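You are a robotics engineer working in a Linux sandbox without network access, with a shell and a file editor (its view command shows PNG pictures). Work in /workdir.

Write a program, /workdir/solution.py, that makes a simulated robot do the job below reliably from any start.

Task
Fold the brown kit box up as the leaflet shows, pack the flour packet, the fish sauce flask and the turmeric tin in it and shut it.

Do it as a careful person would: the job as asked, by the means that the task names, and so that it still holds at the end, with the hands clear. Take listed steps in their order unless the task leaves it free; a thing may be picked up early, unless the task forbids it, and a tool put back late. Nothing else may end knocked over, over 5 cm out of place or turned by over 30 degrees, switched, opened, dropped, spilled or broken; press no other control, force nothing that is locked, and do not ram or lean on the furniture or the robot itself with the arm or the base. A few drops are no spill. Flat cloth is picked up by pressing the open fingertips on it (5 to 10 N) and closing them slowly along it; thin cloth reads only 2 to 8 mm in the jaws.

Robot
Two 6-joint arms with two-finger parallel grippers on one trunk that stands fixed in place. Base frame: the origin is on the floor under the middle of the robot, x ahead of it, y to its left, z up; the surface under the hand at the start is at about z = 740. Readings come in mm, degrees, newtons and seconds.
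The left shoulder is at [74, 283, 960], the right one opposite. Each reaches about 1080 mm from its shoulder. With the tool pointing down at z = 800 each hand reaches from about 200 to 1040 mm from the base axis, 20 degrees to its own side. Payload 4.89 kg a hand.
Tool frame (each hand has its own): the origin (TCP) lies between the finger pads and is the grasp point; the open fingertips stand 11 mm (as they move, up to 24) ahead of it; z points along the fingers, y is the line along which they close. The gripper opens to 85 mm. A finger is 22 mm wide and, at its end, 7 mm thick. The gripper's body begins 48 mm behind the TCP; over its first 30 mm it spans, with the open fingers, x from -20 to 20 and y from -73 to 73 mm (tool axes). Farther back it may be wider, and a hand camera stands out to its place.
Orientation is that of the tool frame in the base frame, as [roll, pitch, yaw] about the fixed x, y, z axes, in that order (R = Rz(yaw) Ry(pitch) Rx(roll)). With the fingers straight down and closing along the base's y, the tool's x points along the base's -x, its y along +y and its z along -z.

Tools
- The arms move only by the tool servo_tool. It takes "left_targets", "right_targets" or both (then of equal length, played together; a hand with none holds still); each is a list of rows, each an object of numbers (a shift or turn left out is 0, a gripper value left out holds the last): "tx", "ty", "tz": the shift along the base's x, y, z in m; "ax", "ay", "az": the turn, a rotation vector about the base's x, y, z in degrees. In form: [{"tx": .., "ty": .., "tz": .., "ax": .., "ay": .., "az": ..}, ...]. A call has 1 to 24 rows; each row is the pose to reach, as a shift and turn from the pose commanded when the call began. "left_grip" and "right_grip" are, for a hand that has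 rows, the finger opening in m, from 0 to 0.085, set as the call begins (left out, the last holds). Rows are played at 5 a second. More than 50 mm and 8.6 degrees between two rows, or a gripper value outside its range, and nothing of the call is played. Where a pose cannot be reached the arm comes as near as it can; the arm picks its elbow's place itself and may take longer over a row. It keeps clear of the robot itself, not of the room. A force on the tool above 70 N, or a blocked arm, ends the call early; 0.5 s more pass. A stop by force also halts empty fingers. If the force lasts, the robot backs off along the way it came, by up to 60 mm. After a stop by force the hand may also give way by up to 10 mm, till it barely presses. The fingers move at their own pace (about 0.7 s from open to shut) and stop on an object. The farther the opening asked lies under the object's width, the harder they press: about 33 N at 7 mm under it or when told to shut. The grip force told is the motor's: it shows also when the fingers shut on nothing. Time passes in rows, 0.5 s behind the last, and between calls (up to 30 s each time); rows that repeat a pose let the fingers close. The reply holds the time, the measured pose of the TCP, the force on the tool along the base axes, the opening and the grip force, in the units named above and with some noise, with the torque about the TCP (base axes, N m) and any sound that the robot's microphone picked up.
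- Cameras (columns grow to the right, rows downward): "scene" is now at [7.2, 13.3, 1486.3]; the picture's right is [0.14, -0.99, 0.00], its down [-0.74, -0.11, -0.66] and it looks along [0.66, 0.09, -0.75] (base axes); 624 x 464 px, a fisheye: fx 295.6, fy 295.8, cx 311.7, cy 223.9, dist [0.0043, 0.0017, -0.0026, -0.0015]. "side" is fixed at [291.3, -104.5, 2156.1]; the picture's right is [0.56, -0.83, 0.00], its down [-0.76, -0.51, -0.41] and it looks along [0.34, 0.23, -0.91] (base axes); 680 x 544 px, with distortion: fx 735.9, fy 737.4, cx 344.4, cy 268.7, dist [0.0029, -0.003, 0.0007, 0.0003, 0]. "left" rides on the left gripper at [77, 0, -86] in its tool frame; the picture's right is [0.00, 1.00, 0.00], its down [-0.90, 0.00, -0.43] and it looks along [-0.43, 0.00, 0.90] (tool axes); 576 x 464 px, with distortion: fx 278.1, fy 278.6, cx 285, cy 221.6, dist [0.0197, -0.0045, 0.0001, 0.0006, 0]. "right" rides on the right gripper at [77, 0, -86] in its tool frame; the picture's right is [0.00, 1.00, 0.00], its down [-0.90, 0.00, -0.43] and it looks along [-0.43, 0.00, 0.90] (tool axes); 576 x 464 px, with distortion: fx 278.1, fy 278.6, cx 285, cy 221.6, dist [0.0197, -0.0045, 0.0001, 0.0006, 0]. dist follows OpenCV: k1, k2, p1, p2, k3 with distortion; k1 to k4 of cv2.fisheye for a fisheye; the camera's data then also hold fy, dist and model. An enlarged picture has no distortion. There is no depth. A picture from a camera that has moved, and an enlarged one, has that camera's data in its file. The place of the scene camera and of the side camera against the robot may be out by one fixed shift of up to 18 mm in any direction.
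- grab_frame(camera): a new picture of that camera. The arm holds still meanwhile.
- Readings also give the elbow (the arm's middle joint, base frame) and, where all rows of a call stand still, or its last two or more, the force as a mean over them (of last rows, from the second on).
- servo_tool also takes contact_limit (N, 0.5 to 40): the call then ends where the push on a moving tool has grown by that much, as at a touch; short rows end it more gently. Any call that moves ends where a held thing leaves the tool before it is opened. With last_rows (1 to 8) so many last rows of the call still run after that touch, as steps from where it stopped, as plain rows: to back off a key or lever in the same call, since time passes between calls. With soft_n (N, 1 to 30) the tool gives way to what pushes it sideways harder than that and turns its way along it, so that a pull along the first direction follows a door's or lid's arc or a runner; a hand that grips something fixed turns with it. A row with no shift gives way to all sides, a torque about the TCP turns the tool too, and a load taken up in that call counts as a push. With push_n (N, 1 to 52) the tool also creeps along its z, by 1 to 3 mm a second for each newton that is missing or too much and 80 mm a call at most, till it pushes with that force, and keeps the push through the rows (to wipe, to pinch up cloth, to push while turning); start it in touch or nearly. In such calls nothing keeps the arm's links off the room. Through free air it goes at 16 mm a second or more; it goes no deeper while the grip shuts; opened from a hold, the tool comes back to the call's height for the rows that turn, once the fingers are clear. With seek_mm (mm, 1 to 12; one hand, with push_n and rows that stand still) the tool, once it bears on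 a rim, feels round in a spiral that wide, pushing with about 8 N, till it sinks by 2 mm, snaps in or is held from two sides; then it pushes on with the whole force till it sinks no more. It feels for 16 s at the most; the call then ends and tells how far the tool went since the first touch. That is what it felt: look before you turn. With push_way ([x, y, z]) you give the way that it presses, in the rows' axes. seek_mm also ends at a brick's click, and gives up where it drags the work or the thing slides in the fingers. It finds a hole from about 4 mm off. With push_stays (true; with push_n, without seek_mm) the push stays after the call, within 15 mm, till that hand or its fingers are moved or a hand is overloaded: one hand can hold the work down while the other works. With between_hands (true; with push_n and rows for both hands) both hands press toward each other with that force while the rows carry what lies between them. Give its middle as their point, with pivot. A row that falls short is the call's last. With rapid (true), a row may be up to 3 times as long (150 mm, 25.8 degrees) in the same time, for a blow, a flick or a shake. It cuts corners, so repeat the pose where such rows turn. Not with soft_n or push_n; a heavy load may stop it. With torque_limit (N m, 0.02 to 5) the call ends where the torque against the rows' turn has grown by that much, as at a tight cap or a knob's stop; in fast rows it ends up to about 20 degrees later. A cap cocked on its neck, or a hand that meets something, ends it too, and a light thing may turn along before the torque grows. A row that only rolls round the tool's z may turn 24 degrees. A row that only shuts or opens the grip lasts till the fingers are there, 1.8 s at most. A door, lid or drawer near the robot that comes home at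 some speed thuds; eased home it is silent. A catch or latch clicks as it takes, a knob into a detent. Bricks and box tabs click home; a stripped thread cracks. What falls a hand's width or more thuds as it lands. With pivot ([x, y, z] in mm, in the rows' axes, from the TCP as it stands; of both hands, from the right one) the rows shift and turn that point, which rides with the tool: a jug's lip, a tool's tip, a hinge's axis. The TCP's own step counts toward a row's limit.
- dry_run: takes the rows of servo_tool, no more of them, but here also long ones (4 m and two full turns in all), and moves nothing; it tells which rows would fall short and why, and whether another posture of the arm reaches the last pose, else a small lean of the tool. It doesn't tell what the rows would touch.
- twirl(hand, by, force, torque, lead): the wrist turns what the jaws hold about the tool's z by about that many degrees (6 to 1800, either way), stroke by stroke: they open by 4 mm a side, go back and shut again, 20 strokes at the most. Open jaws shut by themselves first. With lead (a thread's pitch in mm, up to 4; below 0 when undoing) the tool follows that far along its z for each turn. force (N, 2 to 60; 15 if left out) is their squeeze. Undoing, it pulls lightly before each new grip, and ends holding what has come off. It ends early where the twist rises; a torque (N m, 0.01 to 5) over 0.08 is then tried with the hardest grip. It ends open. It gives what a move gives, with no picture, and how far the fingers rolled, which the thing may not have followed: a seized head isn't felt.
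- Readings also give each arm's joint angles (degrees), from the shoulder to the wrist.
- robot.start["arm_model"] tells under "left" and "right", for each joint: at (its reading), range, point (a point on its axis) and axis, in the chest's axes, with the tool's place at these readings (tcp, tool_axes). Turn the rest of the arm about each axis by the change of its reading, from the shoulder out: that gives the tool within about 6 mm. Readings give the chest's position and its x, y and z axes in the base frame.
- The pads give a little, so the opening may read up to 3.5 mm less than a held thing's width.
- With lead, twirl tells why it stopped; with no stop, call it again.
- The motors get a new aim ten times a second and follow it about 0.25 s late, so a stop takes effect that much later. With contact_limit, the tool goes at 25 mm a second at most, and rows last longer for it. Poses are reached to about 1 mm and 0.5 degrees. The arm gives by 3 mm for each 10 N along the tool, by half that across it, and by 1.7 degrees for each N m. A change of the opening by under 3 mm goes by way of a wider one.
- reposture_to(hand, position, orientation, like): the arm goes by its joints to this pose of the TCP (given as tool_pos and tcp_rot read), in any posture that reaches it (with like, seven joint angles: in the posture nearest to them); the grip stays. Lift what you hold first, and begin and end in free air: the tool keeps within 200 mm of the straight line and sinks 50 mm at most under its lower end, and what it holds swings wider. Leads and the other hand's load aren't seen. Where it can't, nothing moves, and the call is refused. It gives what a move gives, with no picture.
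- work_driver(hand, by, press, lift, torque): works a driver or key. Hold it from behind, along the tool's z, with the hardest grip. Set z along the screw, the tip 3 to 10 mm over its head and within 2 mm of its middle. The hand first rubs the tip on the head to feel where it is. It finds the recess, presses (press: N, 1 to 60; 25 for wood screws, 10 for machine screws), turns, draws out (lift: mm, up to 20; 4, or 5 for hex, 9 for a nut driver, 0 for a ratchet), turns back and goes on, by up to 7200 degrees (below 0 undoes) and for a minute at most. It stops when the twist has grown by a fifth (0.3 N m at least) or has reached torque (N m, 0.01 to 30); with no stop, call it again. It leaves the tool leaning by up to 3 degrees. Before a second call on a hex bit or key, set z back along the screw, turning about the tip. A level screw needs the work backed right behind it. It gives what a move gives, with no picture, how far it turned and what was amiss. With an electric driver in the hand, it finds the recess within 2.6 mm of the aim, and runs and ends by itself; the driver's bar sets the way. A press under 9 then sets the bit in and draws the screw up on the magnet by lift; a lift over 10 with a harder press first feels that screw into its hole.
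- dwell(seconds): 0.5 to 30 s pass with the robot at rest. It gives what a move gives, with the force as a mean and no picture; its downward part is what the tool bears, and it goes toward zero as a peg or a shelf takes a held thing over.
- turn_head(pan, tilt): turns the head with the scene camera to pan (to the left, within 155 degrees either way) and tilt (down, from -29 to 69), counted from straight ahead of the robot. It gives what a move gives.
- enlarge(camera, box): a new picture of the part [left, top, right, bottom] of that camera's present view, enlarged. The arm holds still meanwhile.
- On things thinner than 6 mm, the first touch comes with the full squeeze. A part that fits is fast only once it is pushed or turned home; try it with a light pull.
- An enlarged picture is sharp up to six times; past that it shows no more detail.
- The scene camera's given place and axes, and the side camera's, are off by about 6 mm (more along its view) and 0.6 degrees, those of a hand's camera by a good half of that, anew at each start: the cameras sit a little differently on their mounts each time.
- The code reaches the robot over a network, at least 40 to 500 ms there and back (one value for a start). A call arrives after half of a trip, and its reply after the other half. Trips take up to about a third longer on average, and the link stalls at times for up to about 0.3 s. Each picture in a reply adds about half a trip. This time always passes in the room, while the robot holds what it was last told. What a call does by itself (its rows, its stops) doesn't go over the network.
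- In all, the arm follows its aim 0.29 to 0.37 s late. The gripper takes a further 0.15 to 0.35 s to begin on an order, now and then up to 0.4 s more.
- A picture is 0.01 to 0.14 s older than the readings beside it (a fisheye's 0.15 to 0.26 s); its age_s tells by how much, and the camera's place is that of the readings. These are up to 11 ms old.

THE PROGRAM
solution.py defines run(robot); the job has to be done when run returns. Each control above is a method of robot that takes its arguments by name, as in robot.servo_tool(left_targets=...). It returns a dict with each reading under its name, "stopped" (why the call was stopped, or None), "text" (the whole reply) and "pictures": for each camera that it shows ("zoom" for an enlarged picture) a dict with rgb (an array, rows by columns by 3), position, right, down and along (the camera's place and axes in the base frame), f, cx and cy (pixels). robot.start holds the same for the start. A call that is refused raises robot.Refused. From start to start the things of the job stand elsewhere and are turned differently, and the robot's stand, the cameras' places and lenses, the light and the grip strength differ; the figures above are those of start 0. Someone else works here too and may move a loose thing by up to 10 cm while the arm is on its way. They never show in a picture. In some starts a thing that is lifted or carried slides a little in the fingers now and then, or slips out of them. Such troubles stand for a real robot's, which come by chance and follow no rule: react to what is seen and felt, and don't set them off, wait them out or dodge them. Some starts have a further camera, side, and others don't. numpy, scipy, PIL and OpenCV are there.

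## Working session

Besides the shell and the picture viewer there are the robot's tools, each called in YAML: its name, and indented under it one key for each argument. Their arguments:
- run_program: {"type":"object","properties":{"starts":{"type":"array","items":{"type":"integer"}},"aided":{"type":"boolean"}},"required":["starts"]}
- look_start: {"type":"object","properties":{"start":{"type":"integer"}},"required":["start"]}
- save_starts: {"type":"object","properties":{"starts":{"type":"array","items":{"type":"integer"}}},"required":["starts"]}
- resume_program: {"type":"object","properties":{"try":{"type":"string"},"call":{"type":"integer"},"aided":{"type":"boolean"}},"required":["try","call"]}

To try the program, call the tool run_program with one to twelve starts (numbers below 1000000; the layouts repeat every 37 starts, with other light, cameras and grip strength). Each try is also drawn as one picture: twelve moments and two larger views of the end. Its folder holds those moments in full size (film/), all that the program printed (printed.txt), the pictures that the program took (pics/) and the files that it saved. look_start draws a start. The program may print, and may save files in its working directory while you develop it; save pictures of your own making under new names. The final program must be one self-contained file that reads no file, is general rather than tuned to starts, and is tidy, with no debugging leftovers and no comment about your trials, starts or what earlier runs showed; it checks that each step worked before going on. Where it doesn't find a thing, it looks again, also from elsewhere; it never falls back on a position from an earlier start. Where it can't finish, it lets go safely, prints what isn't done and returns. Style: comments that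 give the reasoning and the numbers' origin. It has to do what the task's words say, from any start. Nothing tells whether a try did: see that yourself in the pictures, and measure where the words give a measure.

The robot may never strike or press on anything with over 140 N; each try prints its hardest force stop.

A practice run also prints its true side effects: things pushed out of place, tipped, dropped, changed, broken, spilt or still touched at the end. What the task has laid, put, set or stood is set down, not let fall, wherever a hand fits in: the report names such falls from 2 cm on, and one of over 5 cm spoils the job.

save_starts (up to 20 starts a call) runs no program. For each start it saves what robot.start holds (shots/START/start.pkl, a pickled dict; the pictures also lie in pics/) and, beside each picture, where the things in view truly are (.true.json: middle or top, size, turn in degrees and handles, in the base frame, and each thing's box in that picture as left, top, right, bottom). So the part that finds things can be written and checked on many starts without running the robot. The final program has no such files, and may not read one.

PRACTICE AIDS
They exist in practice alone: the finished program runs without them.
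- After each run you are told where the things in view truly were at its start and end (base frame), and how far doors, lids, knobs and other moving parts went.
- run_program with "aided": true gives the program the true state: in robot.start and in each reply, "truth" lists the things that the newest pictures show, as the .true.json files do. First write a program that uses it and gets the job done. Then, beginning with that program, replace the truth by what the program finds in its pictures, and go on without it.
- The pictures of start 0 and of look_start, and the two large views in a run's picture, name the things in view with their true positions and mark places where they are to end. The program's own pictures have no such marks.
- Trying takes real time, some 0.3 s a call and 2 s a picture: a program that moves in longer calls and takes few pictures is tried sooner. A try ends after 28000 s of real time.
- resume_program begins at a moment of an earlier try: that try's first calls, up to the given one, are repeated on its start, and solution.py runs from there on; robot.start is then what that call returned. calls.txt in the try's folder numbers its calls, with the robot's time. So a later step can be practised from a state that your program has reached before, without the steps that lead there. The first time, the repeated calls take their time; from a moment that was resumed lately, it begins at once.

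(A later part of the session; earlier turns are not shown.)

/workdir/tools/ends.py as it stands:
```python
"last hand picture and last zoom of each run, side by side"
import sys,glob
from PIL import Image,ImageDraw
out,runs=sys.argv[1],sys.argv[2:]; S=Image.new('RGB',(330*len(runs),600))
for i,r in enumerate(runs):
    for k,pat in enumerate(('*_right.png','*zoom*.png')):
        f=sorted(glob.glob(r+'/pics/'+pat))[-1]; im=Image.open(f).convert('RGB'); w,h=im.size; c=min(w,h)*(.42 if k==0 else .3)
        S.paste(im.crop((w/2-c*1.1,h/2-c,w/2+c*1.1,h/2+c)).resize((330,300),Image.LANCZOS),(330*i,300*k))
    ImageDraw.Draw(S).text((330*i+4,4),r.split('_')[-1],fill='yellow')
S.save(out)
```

View /tmp/re1.png

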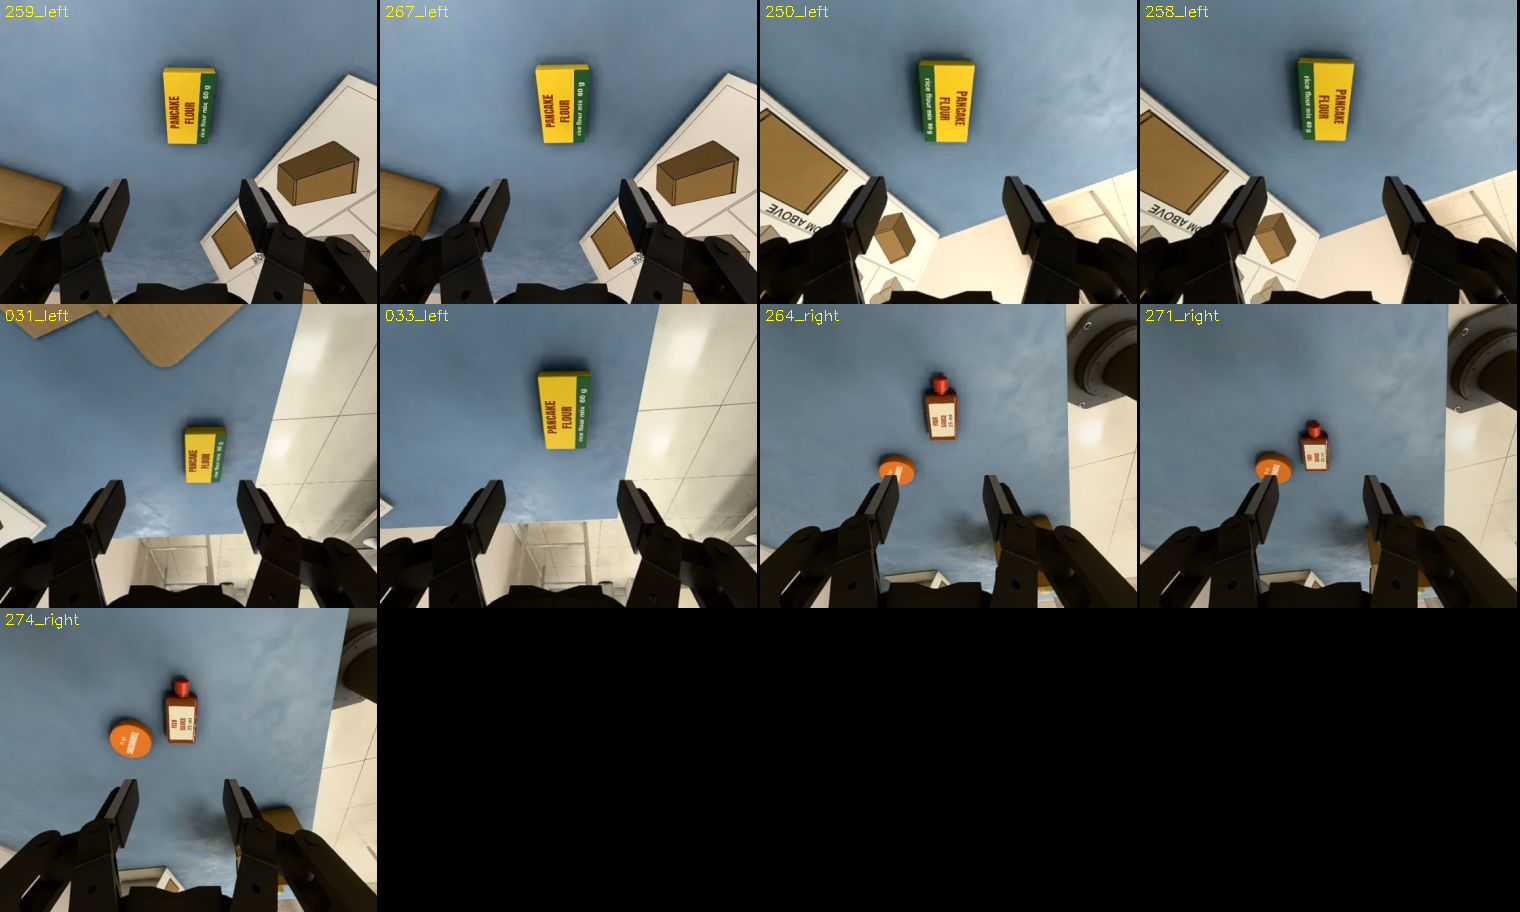

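run_program:
  starts: [205,206,207,208,209]

```text
start 205: the program ran to its end; ended at 645 s after 296 calls; force stops 0; side effects: none; picture: runs/050_start205/film.png
truly, at the start (base frame, mm): brown kit box middle [642.0, 98.0, 741.0], turned -92.0 degrees; flour packet middle [607.0, 433.0, 748.0], turned 167.0 degrees; brown kit box inside top [646.0, 98.0, 743.0], turned -92.0 degrees; fish sauce flask middle [630.0, -241.0, 748.0], turned 66.0 degrees; turmeric tin middle [537.0, -135.0, 748.0], turned -127.0 degrees; brown kit box left front ear middle [555.0, 216.0, 741.0], turned to -0.0 degrees (shut 90.0, open 0.0); brown kit box front wall middle [550.0, 101.0, 741.0], turned to -0.0 degrees (shut 90.0, open 0.0); brown kit box left outer wall middle [647.0, 228.0, 741.0], turned to -0.0 degrees (shut 90.0, open 0.0); brown kit box left wall top middle [649.0, 268.0, 741.0], turned to 0.0 degrees (shut 90.0, open 0.0); brown kit box left inner wall middle [650.0, 307.0, 741.0], turned to 0.0 degrees (shut 90.0, open 0.0); brown kit box right inner wall middle [635.0, -111.0, 741.0], turned to 0.0 degrees (shut 90.0, open 0.0); brown kit box right wall top middle [636.0, -72.0, 741.0], turned to 0.0 degrees (shut 90.0, open 0.0); brown kit box right front ear middle [547.0, -14.0, 741.0], turned to -0.0 degrees (shut 90.0, open 0.0); brown kit box right outer wall middle [638.0, -32.0, 741.0], turned to -0.0 degrees (shut 90.0, open 0.0); brown kit box left back ear middle [738.0, 210.0, 741.0], turned to 0.0 degrees (shut 90.0, open 0.0); brown kit box back wall middle [736.0, 95.0, 741.0], turned to -0.0 degrees (shut 90.0, open 0.0)
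truly, at the end (base frame, mm): brown kit box middle [484.0, 83.0, 741.0], turned -89.0 degrees; flour packet middle [485.0, 118.0, 751.0], turned -178.0 degrees; brown kit box inside top [488.0, 83.0, 743.0], turned -89.0 degrees; fish sauce flask middle [485.0, 50.0, 751.0], turned 2.0 degrees; turmeric tin middle [486.0, 108.0, 768.0], turned -120.0 degrees; brown kit box left wall top middle [482.0, 173.0, 814.0], turned to 92.5 degrees (shut 90.0, open 0.0); brown kit box left front ear middle [451.0, 173.0, 777.0], turned to 89.5 degrees (shut 90.0, open 0.0); brown kit box left outer wall middle [482.0, 177.0, 778.0], turned to 89.6 degrees (shut 90.0, open 0.0); brown kit box left lid wing middle [485.0, 165.0, 785.0], turned to 89.4 degrees (shut 90.0, open 0.0); brown kit box left inner wall middle [482.0, 170.0, 778.0], turned to 86.9 degrees (shut 90.0, open 0.0); brown kit box left back ear middle [513.0, 174.0, 776.0], turned to 89.5 degrees (shut 90.0, open 0.0); brown kit box lid middle [484.0, 83.0, 812.0], turned to 91.4 degrees (shut 90.0, open 0.0)
truly, parts that move: brown kit box left front ear turns from 90 (shut) to 0 (open) degrees: -0 at the start, -17.3 to 163.8 on the way, 89.5 at the end; brown kit box front wall turns from 90 (shut) to 0 (open) degrees: -0 at the start, -3.8 to 142.8 on the way, 89.3 at the end; brown kit box left outer wall turns from 90 (shut) to 0 (open) degrees: -0 at the start, -0.2 to 90.3 on the way, 89.6 at the end; brown kit box left wall top turns from 90 (shut) to 0 (open) degrees: 0 at the start, -0.3 to 96.1 on the way, 92.5 at the end; brown kit box left inner wall turns from 90 (shut) to 0 (open) degrees: 0 at the start, 0 to 108.8 on the way, 86.9 at the end; brown kit box right inner wall turns from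 90 (shut) to 0 (open) degrees: 0 at the start, 0 to 109.5 on the way, 86.9 at the end; brown kit box right wall top turns from 90 (shut) to 0 (open) degrees: 0 at the start, -0.2 to 98 on the way, 92.5 at the end; brown kit box right front ear turns from 90 (shut) to 0 (open) degrees: -0 at the start, -17.3 to 167.8 on the way, 89.5 at the end
The box is folded, packed and shut.

start 206: the program ran to its end; ended at 757 s after 331 calls; force stops 0; side effects: none; picture: runs/050_start206/film.png
truly, at the start (base frame, mm): brown kit box middle [720.0, -209.0, 741.0], turned -11.0 degrees; flour packet middle [583.0, 88.0, 748.0], turned -152.0 degrees; brown kit box inside top [720.0, -205.0, 743.0], turned -11.0 degrees; fish sauce flask middle [539.0, -368.0, 748.0], turned 4.0 degrees; turmeric tin middle [561.0, -497.0, 748.0], turned 173.0 degrees; brown kit box left lid wing middle [647.0, -8.0, 741.0], turned to 0.0 degrees (shut 90.0, open 0.0); brown kit box left back ear middle [623.0, -98.0, 741.0], turned to 0.0 degrees (shut 90.0, open 0.0); brown kit box left front ear middle [589.0, -278.0, 741.0], turned to -0.0 degrees (shut 90.0, open 0.0); brown kit box lid middle [754.0, -28.0, 741.0], turned to -0.0 degrees (shut 90.0, open 0.0); brown kit box left inner wall middle [514.0, -170.0, 741.0], turned to 0.0 degrees (shut 90.0, open 0.0); brown kit box left wall top middle [553.0, -177.0, 741.0], turned to 0.0 degrees (shut 90.0, open 0.0); brown kit box tuck flap middle [770.0, 58.0, 741.0], turned to -0.0 degrees (shut 90.0, open 0.0); brown kit box left outer wall middle [592.0, -185.0, 741.0], turned to -0.0 degrees (shut 90.0, open 0.0); brown kit box back wall middle [737.0, -117.0, 741.0], turned to -0.0 degrees (shut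 90.0, open 0.0); brown kit box front wall middle [702.0, -300.0, 741.0], turned to 0.0 degrees (shut 90.0, open 0.0); brown kit box right lid wing middle [861.0, -49.0, 741.0], turned to 0.0 degrees (shut 90.0, open 0.0)
truly, at the end (base frame, mm): brown kit box middle [551.0, 6.0, 741.0], turned -91.0 degrees; flour packet middle [551.0, 40.0, 751.0], turned 179.0 degrees; fish sauce flask middle [551.0, -28.0, 751.0], turned -1.0 degrees; turmeric tin middle [552.0, 30.0, 768.0], turned -165.0 degrees; brown kit box left wall top middle [552.0, 96.0, 814.0], turned to 92.1 degrees (shut 90.0, open 0.0); brown kit box right wall top middle [549.0, -85.0, 814.0], turned to 92.5 degrees (shut 90.0, open 0.0)
truly, parts that move: brown kit box left lid wing turns from 90 (shut) to 0 (open) degrees: 0 at the start, -0.1 to 169 on the way, 90.5 at the end; brown kit box left back ear turns from 90 (shut) to 0 (open) degrees: 0 at the start, 0 to 150.6 on the way, 89.5 at the end; brown kit box left front ear turns from 90 (shut) to 0 (open) degrees: -0 at the start, -18.1 to 168.3 on the way, 89.5 at the end; brown kit box lid turns from 90 (shut) to 0 (open) degrees: -0 at the start, -13.1 to 91.4 on the way, 91.4 at the end; brown kit box left inner wall turns from 90 (shut) to 0 (open) degrees: 0 at the start, 0 to 106.4 on the way, 87.3 at the end; brown kit box left wall top turns from 90 (shut) to 0 (open) degrees: 0 at the start, -0.1 to 98.8 on the way, 92.1 at the end; brown kit box tuck flap turns from 90 (shut) to 0 (open) degrees: -0 at the start, -0 to 118.2 on the way, 88.3 at the end; brown kit box left outer wall turns from 90 (shut) to 0 (open) degrees: -0 at the start, -0.2 to 90.3 on the way, 89.6 at the end
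The box is folded, packed and shut.

start 207: the program ran to its end; ended at 725 s after 341 calls; force stops 0; side effects: none; picture: runs/050_start207/film.png
truly, at the start (base frame, mm): brown kit box middle [676.0, -92.0, 741.0], turned -10.0 degrees; flour packet middle [542.0, 251.0, 748.0], turned 83.0 degrees; brown kit box inside top [677.0, -88.0, 743.0], turned -10.0 degrees; fish sauce flask middle [631.0, -427.0, 748.0], turned 92.0 degrees; turmeric tin middle [554.0, -334.0, 748.0], turned -26.0 degrees; brown kit box left lid wing middle [602.0, 109.0, 741.0], turned to 0.0 degrees (shut 90.0, open 0.0); brown kit box lid middle [709.0, 89.0, 741.0], turned to -0.0 degrees (shut 90.0, open 0.0); brown kit box left back ear middle [579.0, 19.0, 741.0], turned to 0.0 degrees (shut 90.0, open 0.0); brown kit box back wall middle [693.0, 0.0, 741.0], turned to -0.0 degrees (shut 90.0, open 0.0); brown kit box tuck flap middle [725.0, 176.0, 741.0], turned to -0.0 degrees (shut 90.0, open 0.0); brown kit box left outer wall middle [548.0, -69.0, 741.0], turned to -0.0 degrees (shut 90.0, open 0.0); brown kit box right lid wing middle [817.0, 69.0, 741.0], turned to 0.0 degrees (shut 90.0, open 0.0); brown kit box right back ear middle [806.0, -23.0, 741.0], turned to 0.0 degrees (shut 90.0, open 0.0); brown kit box left wall top middle [509.0, -61.0, 741.0], turned to 0.0 degrees (shut 90.0, open 0.0); brown kit box left inner wall middle [470.0, -54.0, 741.0], turned to 0.0 degrees (shut 90.0, open 0.0); brown kit box right outer wall middle [804.0, -116.0, 741.0], turned to -0.0 degrees (shut 90.0, open 0.0)
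truly, at the end (base frame, mm): brown kit box middle [532.0, 42.0, 741.0], turned -92.0 degrees; flour packet middle [531.0, 76.0, 751.0], turned -2.0 degrees; brown kit box inside top [536.0, 42.0, 743.0], turned -92.0 degrees; fish sauce flask middle [529.0, 4.0, 751.0], turned -180.0 degrees; turmeric tin middle [533.0, 68.0, 768.0], turned -22.0 degrees; brown kit box left wall top middle [534.0, 132.0, 814.0], turned to 92.2 degrees (shut 90.0, open 0.0); brown kit box left front ear middle [503.0, 133.0, 777.0], turned to 89.5 degrees (shut 90.0, open 0.0); brown kit box left outer wall middle [534.0, 135.0, 778.0], turned to 89.6 degrees (shut 90.0, open 0.0); brown kit box left lid wing middle [536.0, 124.0, 785.0], turned to 89.2 degrees (shut 90.0, open 0.0); brown kit box left inner wall middle [534.0, 128.0, 778.0], turned to 87.3 degrees (shut 90.0, open 0.0); brown kit box left back ear middle [565.0, 131.0, 776.0], turned to 89.5 degrees (shut 90.0, open 0.0)
truly, parts that move: brown kit box left lid wing turns from 90 (shut) to 0 (open) degrees: 0 at the start, -0.1 to 169.1 on the way, 89.2 at the end; brown kit box lid turns from 90 (shut) to 0 (open) degrees: -0 at the start, -11.5 to 91.5 on the way, 91.4 at the end; brown kit box left back ear turns from 90 (shut) to 0 (open) degrees: 0 at the start, 0 to 150.2 on the way, 89.5 at the end; brown kit box back wall turns from 90 (shut) to 0 (open) degrees: -0 at the start, -0.8 to 132.7 on the way, 91 at the end; brown kit box tuck flap turns from 90 (shut) to 0 (open) degrees: -0 at the start, -0 to 115 on the way, 88.2 at the end; brown kit box left outer wall turns from 90 (shut) to 0 (open) degrees: -0 at the start, -0.2 to 90.3 on the way, 89.6 at the end; brown kit box right lid wing turns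 from 90 (shut) to 0 (open) degrees: 0 at the start, 0 to 172 on the way, 89.7 at the end; brown kit box right back ear turns from 90 (shut) to 0 (open) degrees: 0 at the start, 0 to 149.3 on the way, 89.5 at the end
The box is folded, packed and shut.

start 208: the program ran to its end; ended at 754 s after 314 calls; force stops 0; side effects: none; picture: runs/050_start208/film.png
truly, at the start (base frame, mm): brown kit box middle [777.0, -18.0, 741.0], turned 15.0 degrees; flour packet middle [604.0, 461.0, 748.0], turned -64.0 degrees; brown kit box inside top [776.0, -14.0, 743.0], turned 15.0 degrees; fish sauce flask middle [820.0, -284.0, 748.0], turned 14.0 degrees; turmeric tin middle [732.0, -361.0, 748.0], turned -28.0 degrees; brown kit box left lid wing middle [624.0, 131.0, 741.0], turned to 0.0 degrees (shut 90.0, open 0.0); brown kit box tuck flap middle [706.0, 245.0, 741.0], turned to -0.0 degrees (shut 90.0, open 0.0); brown kit box lid middle [729.0, 160.0, 741.0], turned to -0.0 degrees (shut 90.0, open 0.0); brown kit box left back ear middle [642.0, 41.0, 741.0], turned to 0.0 degrees (shut 90.0, open 0.0); brown kit box back wall middle [753.0, 72.0, 741.0], turned to -0.0 degrees (shut 90.0, open 0.0); brown kit box left front ear middle [690.0, -136.0, 741.0], turned to -0.0 degrees (shut 90.0, open 0.0); brown kit box right lid wing middle [834.0, 188.0, 741.0], turned to 0.0 degrees (shut 90.0, open 0.0); brown kit box left outer wall middle [652.0, -52.0, 741.0], turned to -0.0 degrees (shut 90.0, open 0.0); brown kit box left wall top middle [613.0, -62.0, 741.0], turned to 0.0 degrees (shut 90.0, open 0.0); brown kit box left inner wall middle [575.0, -72.0, 741.0], turned to 0.0 degrees (shut 90.0, open 0.0); brown kit box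 front wall middle [801.0, -107.0, 741.0], turned to 0.0 degrees (shut 90.0, open 0.0)
truly, at the end (base frame, mm): brown kit box middle [581.0, 32.0, 741.0], turned -90.0 degrees; flour packet middle [584.0, 64.0, 751.0], turned 1.0 degrees; brown kit box inside top [585.0, 32.0, 743.0], turned -90.0 degrees; fish sauce flask middle [580.0, -3.0, 751.0], turned 1.0 degrees; turmeric tin middle [581.0, 55.0, 768.0], turned -20.0 degrees; brown kit box left wall top middle [581.0, 122.0, 814.0], turned to 92.4 degrees (shut 90.0, open 0.0); brown kit box left front ear middle [549.0, 122.0, 777.0], turned to 89.5 degrees (shut 90.0, open 0.0)
truly, parts that move: brown kit box left lid wing turns from 90 (shut) to 0 (open) degrees: 0 at the start, -0.1 to 169.4 on the way, 90.6 at the end; brown kit box tuck flap turns from 90 (shut) to 0 (open) degrees: -0 at the start, -0 to 117.8 on the way, 88.3 at the end; brown kit box lid turns from 90 (shut) to 0 (open) degrees: -0 at the start, -11.5 to 91.4 on the way, 91.4 at the end; brown kit box left back ear turns from 90 (shut) to 0 (open) degrees: 0 at the start, 0 to 149.4 on the way, 89.5 at the end; brown kit box back wall turns from 90 (shut) to 0 (open) degrees: -0 at the start, -0.9 to 132.8 on the way, 91 at the end; brown kit box left front ear turns from 90 (shut) to 0 (open) degrees: -0 at the start, -17.4 to 169.4 on the way, 89.5 at the end; brown kit box right lid wing turns from 90 (shut) to 0 (open) degrees: 0 at the start, -0.1 to 168.6 on the way, 89.2 at the end; brown kit box left outer wall turns from 90 (shut) to 0 (open) degrees: -0 at the start, -0.2 to 90.3 on the way, 89.6 at the end
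The box is folded, packed and shut.

start 209: the program ran to its end; ended at 650 s after 304 calls; force stops 0; side effects: none; picture: runs/050_start209/film.png
truly, at the start (base frame, mm): brown kit box middle [715.0, 3.0, 741.0], turned -121.0 degrees; flour packet middle [698.0, 221.0, 748.0], turned 164.0 degrees; brown kit box inside top [718.0, 1.0, 743.0], turned -121.0 degrees; fish sauce flask middle [881.0, -408.0, 748.0], turned -143.0 degrees; turmeric tin middle [644.0, -298.0, 748.0], turned -162.0 degrees; brown kit box right inner wall middle [608.0, -176.0, 741.0], turned to 0.0 degrees (shut 90.0, open 0.0); brown kit box left front ear middle [695.0, 149.0, 741.0], turned to -0.0 degrees (shut 90.0, open 0.0); brown kit box right wall top middle [628.0, -143.0, 741.0], turned to 0.0 degrees (shut 90.0, open 0.0); brown kit box front wall middle [635.0, 51.0, 741.0], turned to 0.0 degrees (shut 90.0, open 0.0); brown kit box right outer wall middle [648.0, -109.0, 741.0], turned to -0.0 degrees (shut 90.0, open 0.0); brown kit box right back ear middle [734.0, -143.0, 741.0], turned to 0.0 degrees (shut 90.0, open 0.0); brown kit box left outer wall middle [782.0, 115.0, 741.0], turned to -0.0 degrees (shut 90.0, open 0.0); brown kit box left wall top middle [802.0, 149.0, 741.0], turned to 0.0 degrees (shut 90.0, open 0.0); brown kit box right front ear middle [577.0, -49.0, 741.0], turned to -0.0 degrees (shut 90.0, open 0.0); brown kit box left inner wall middle [822.0, 182.0, 741.0], turned to 0.0 degrees (shut 90.0, open 0.0); brown kit box right lid wing middle [817.0, -185.0, 741.0], turned to 0.0 degrees (shut 90.0, open 0.0)
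truly, at the end (base frame, mm): brown kit box middle [647.0, 78.0, 741.0], turned -92.0 degrees; flour packet middle [651.0, 111.0, 751.0], turned 179.0 degrees; brown kit box inside top [651.0, 78.0, 743.0], turned -92.0 degrees; fish sauce flask middle [649.0, 43.0, 751.0], turned 178.0 degrees; turmeric tin middle [650.0, 102.0, 768.0], turned -158.0 degrees; brown kit box left wall top middle [650.0, 168.0, 814.0], turned to 92.9 degrees (shut 90.0, open 0.0); brown kit box left front ear middle [619.0, 169.0, 777.0], turned to 89.5 degrees (shut 90.0, open 0.0)
truly, parts that move: brown kit box right inner wall turns from 90 (shut) to 0 (open) degrees: 0 at the start, 0 to 100.9 on the way, 86.9 at the end; brown kit box left front ear turns from 90 (shut) to 0 (open) degrees: -0 at the start, -18 to 168.9 on the way, 89.5 at the end; brown kit box right wall top turns from 90 (shut) to 0 (open) degrees: 0 at the start, -0.3 to 98.9 on the way, 92.6 at the end; brown kit box front wall turns from 90 (shut) to 0 (open) degrees: 0 at the start, -3.9 to 143 on the way, 89.3 at the end; brown kit box right outer wall turns from 90 (shut) to 0 (open) degrees: -0 at the start, -0 to 90.3 on the way, 89.6 at the end; brown kit box right back ear turns from 90 (shut) to 0 (open) degrees: 0 at the start, 0 to 150.1 on the way, 89.5 at the end; brown kit box left outer wall turns from 90 (shut) to 0 (open) degrees: -0 at the start, -0.2 to 90.3 on the way, 89.6 at the end; brown kit box left wall top turns from 90 (shut) to 0 (open) degrees: 0 at the start, -0.2 to 98.6 on the way, 92.9 at the end
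The box is folded, packed and shut.
```

```bash
cd /workdir; cmp solution.py runs/050_start209/solution.py && cmp solution.py runs/048_start163/solution.py && echo "same file"; python3 tools/ends.py /tmp/ends2.png runs/050_*
for d in runs/050_*; do echo $d $(ls $d/pics | grep -E "_(left|right).png" | sed 's/.png//' | tail -n +7 | tr '\n' ' '); done
```

```text
same file
runs/050_start205 022_left 036_right 186_right 241_right 256_left 271_right 337_right 338_right
runs/050_start206 022_left 226_right 280_right 295_left 310_right 376_right 377_right
runs/050_start207 022_left 235_right 289_right 304_left 319_right 386_right 387_right
runs/050_start208 203_right 258_right 274_left 289_right 356_right 357_right
runs/050_start209 022_left 182_right 240_right 255_left 262_left 264_left 279_right 345_right 346_right
```

View /tmp/ends2.png

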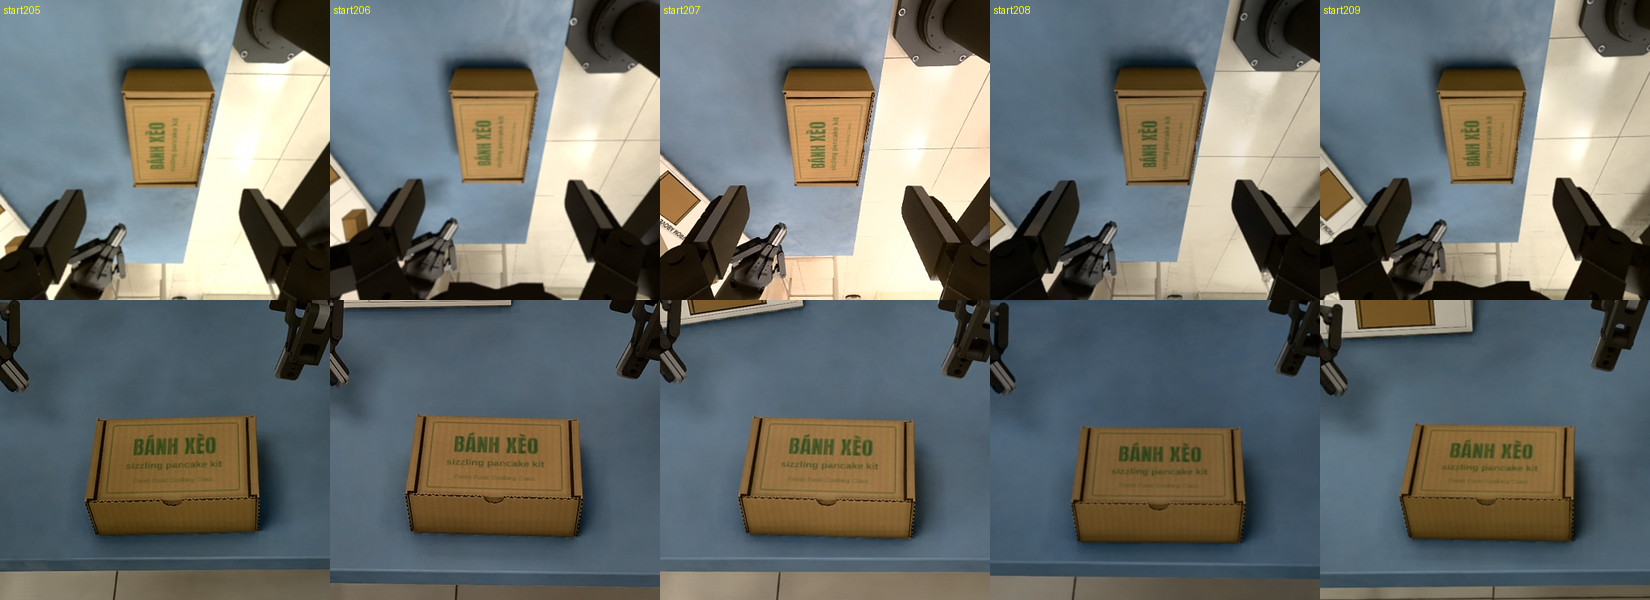

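run_program:
  starts: [210,219]

```text
start 210: the program ran to its end; ended at 625 s after 295 calls; force stops 0; side effects: none; picture: runs/051_start210/film.png
truly, at the start (base frame, mm): brown kit box middle [714.0, 11.0, 741.0], turned -76.0 degrees; flour packet middle [823.0, 502.0, 748.0], turned -160.0 degrees; brown kit box inside top [718.0, 12.0, 743.0], turned -76.0 degrees; fish sauce flask middle [904.0, -150.0, 748.0], turned -111.0 degrees; turmeric tin middle [654.0, -231.0, 748.0], turned 12.0 degrees; brown kit box right front ear middle [654.0, -124.0, 741.0], turned to -0.0 degrees (shut 90.0, open 0.0); brown kit box right inner wall middle [766.0, -192.0, 741.0], turned to 0.0 degrees (shut 90.0, open 0.0); brown kit box right wall top middle [756.0, -154.0, 741.0], turned to 0.0 degrees (shut 90.0, open 0.0); brown kit box right outer wall middle [746.0, -115.0, 741.0], turned to -0.0 degrees (shut 90.0, open 0.0); brown kit box left inner wall middle [662.0, 213.0, 741.0], turned to 0.0 degrees (shut 90.0, open 0.0); brown kit box front wall middle [624.0, -12.0, 741.0], turned to -0.0 degrees (shut 90.0, open 0.0); brown kit box left wall top middle [672.0, 175.0, 741.0], turned to 0.0 degrees (shut 90.0, open 0.0); brown kit box right back ear middle [832.0, -78.0, 741.0], turned to 0.0 degrees (shut 90.0, open 0.0); brown kit box left back ear middle [774.0, 145.0, 741.0], turned to 0.0 degrees (shut 90.0, open 0.0); brown kit box left outer wall middle [682.0, 137.0, 741.0], turned to -0.0 degrees (shut 90.0, open 0.0); brown kit box left lid wing middle [865.0, 162.0, 741.0], turned to 0.0 degrees (shut 90.0, open 0.0)
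truly, at the end (base frame, mm): brown kit box middle [697.0, 6.0, 741.0], turned -90.0 degrees; flour packet middle [698.0, 38.0, 751.0], turned -180.0 degrees; brown kit box inside top [701.0, 6.0, 743.0], turned -90.0 degrees; fish sauce flask middle [700.0, -29.0, 751.0], turned -180.0 degrees; turmeric tin middle [700.0, 29.0, 768.0], turned 24.0 degrees
truly, parts that move: brown kit box right front ear turns from 90 (shut) to 0 (open) degrees: -0 at the start, -18.8 to 169.5 on the way, 89.5 at the end; brown kit box right inner wall turns from 90 (shut) to 0 (open) degrees: 0 at the start, 0 to 109.9 on the way, 86.7 at the end; brown kit box right wall top turns from 90 (shut) to 0 (open) degrees: 0 at the start, -0.2 to 99 on the way, 92.8 at the end; brown kit box right outer wall turns from 90 (shut) to 0 (open) degrees: -0 at the start, -0.1 to 90.3 on the way, 89.6 at the end; brown kit box left inner wall turns from 90 (shut) to 0 (open) degrees: 0 at the start, 0 to 109.8 on the way, 87.3 at the end; brown kit box front wall turns from 90 (shut) to 0 (open) degrees: -0 at the start, -4.1 to 143.4 on the way, 89.3 at the end; brown kit box left wall top turns from 90 (shut) to 0 (open) degrees: 0 at the start, -0.2 to 98.5 on the way, 92.1 at the end; brown kit box right back ear turns from 90 (shut) to 0 (open) degrees: 0 at the start, 0 to 150.3 on the way, 89.5 at the end
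The box is folded, packed and shut.

start 219: the program ran to its end; ended at 752 s after 307 calls; force stops 0; side effects: none; picture: runs/051_start219/film.png
truly, at the start (base frame, mm): brown kit box middle [784.0, 107.0, 741.0], turned -163.0 degrees; flour packet middle [690.0, 385.0, 748.0], turned 105.0 degrees; brown kit box inside top [785.0, 103.0, 743.0], turned -163.0 degrees; fish sauce flask middle [774.0, -328.0, 748.0], turned -162.0 degrees; turmeric tin middle [661.0, -181.0, 748.0], turned 26.0 degrees; brown kit box right lid wing middle [732.0, -100.0, 741.0], turned to 0.0 degrees (shut 90.0, open 0.0); brown kit box right front ear middle [648.0, 162.0, 741.0], turned to -0.0 degrees (shut 90.0, open 0.0); brown kit box right back ear middle [700.0, -13.0, 741.0], turned to 0.0 degrees (shut 90.0, open 0.0); brown kit box right wall top middle [621.0, 59.0, 741.0], turned to 0.0 degrees (shut 90.0, open 0.0); brown kit box front wall middle [758.0, 196.0, 741.0], turned to 0.0 degrees (shut 90.0, open 0.0); brown kit box right inner wall middle [584.0, 48.0, 741.0], turned to -0.0 degrees (shut 90.0, open 0.0); brown kit box tuck flap middle [862.0, -154.0, 741.0], turned to -0.0 degrees (shut 90.0, open 0.0); brown kit box right outer wall middle [659.0, 70.0, 741.0], turned to -0.0 degrees (shut 90.0, open 0.0); brown kit box lid middle [837.0, -70.0, 741.0], turned to -0.0 degrees (shut 90.0, open 0.0)
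truly, at the end (base frame, mm): brown kit box middle [683.0, 80.0, 741.0], turned -94.0 degrees; flour packet middle [687.0, 110.0, 751.0], turned -5.0 degrees; brown kit box inside top [687.0, 80.0, 743.0], turned -94.0 degrees; fish sauce flask middle [681.0, 45.0, 751.0], turned 176.0 degrees; turmeric tin middle [687.0, 103.0, 768.0], turned 34.0 degrees
truly, parts that move: brown kit box right lid wing turns from 90 (shut) to 0 (open) degrees: 0 at the start, 0 to 172 on the way, 89.2 at the end; brown kit box right front ear turns from 90 (shut) to 0 (open) degrees: -0 at the start, -17.5 to 167.7 on the way, 89.5 at the end; brown kit box right back ear turns from 90 (shut) to 0 (open) degrees: 0 at the start, 0 to 149.5 on the way, 89.5 at the end; brown kit box right wall top turns from 90 (shut) to 0 (open) degrees: 0 at the start, -0.2 to 99 on the way, 92.8 at the end; brown kit box front wall turns from 90 (shut) to 0 (open) degrees: 0 at the start, -3.8 to 142.9 on the way, 89.2 at the end; brown kit box right inner wall turns from 90 (shut) to 0 (open) degrees: -0 at the start, -0 to 109.9 on the way, 86.7 at the end; brown kit box tuck flap turns from 90 (shut) to 0 (open) degrees: -0 at the start, -0 to 116.4 on the way, 88.3 at the end; brown kit box right outer wall turns from 90 (shut) to 0 (open) degrees: -0 at the start, -0 to 90.3 on the way, 89.6 at the end
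The box is folded, packed and shut.
```

```bash
cd /workdir; python3 - <<'E'
import json,numpy as np
from PIL import Image
g={}; exec(open('/workdir/solution.py').read(),g)
def load(f):
    p=json.load(open(f+'.json')); p={k:(np.array(v) if isinstance(v,list) and k!='dist' else v) for k,v in p.items()}; p['rgb']=np.array(Image.open(f+'.png').convert('RGB')); return p
for f in ('255_left','262_left','264_left'):
    p=load(f'/workdir/runs/050_start209/pics/{f}'); st={**g['blank_state'](),'x':300.}
    s=g['find_good'](g['View']('left',p),st,'flour packet',g['Grid'](p['position'][:2]+(100,0),220,2)); print(f,s and (s[0].round(),s[1]))
E
for d in runs/051_*; do echo $d $(ls $d/pics | grep -E "_(left|right).png" | sed 's/.png//' | tail -n +7 | tr '\n' ' '); done
python3 tools/ends.py /tmp/ends3.png runs/051_* runs/046_start145 runs/046_start113
grep -nE "open\(|pickle|truth|import |print\(|TODO|debug|\btrial|\bstart [0-9]|\brun [0-9]" solution.py
```

```text
255_left (array([786., 415.]), 164)
262_left (array([751., 344.]), 162)
264_left (array([751., 344.]), 162)
runs/051_start210 023_right 037_right 183_right 240_right 255_left 270_right 336_right 337_right
runs/051_start219 024_left 039_right 201_right 258_right 273_left 288_right 353_right 354_right
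13:import re
14:from contextlib import suppress
16:import cv2
17:import numpy as np
18:from scipy.spatial.transform import Rotation
1554:                print(f"The {hand} hand could not back away: {trouble}")
1574:            print(f"Stopped: {trouble}. Not done: {', '.join(name for name, _ in steps[index:])}.")
1576:    print("The box is folded, packed and shut.")
```

View /tmp/ends3.png

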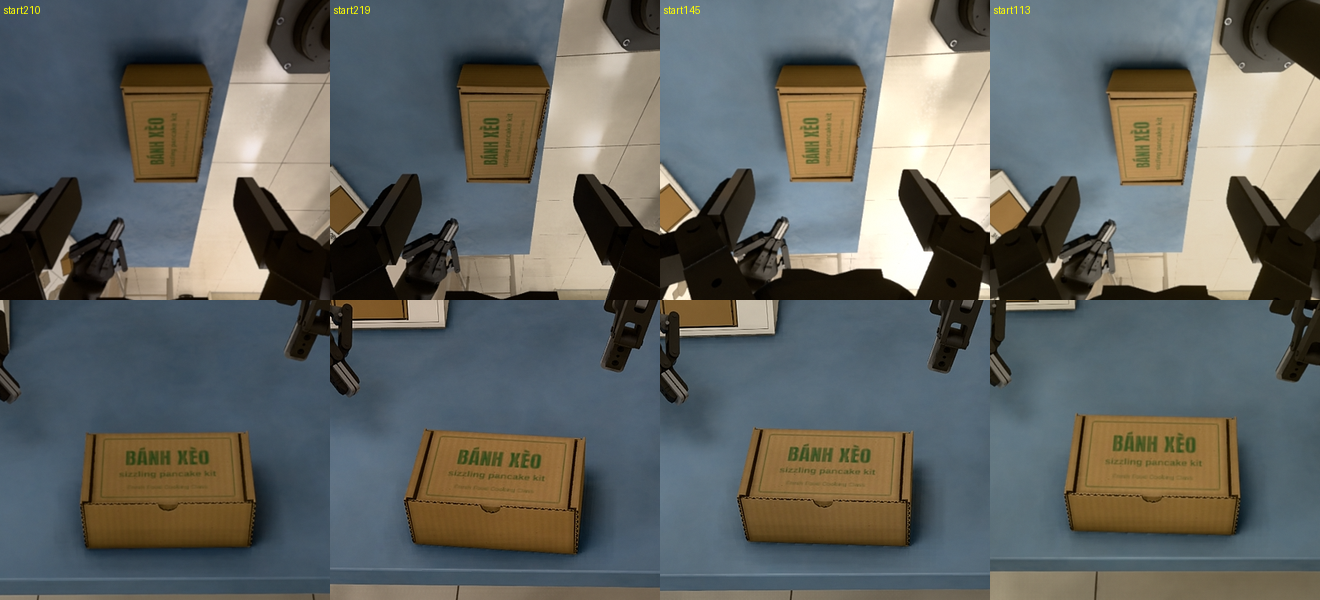

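```bash
cd /workdir && for d in runs/048_* runs/049_* runs/050_* runs/051_*; do cmp solution.py $d/solution.py || echo DIFFERS $d; done; python3 -m py_compile solution.py && wc -l solution.py
```

```text
1576 solution.py
```

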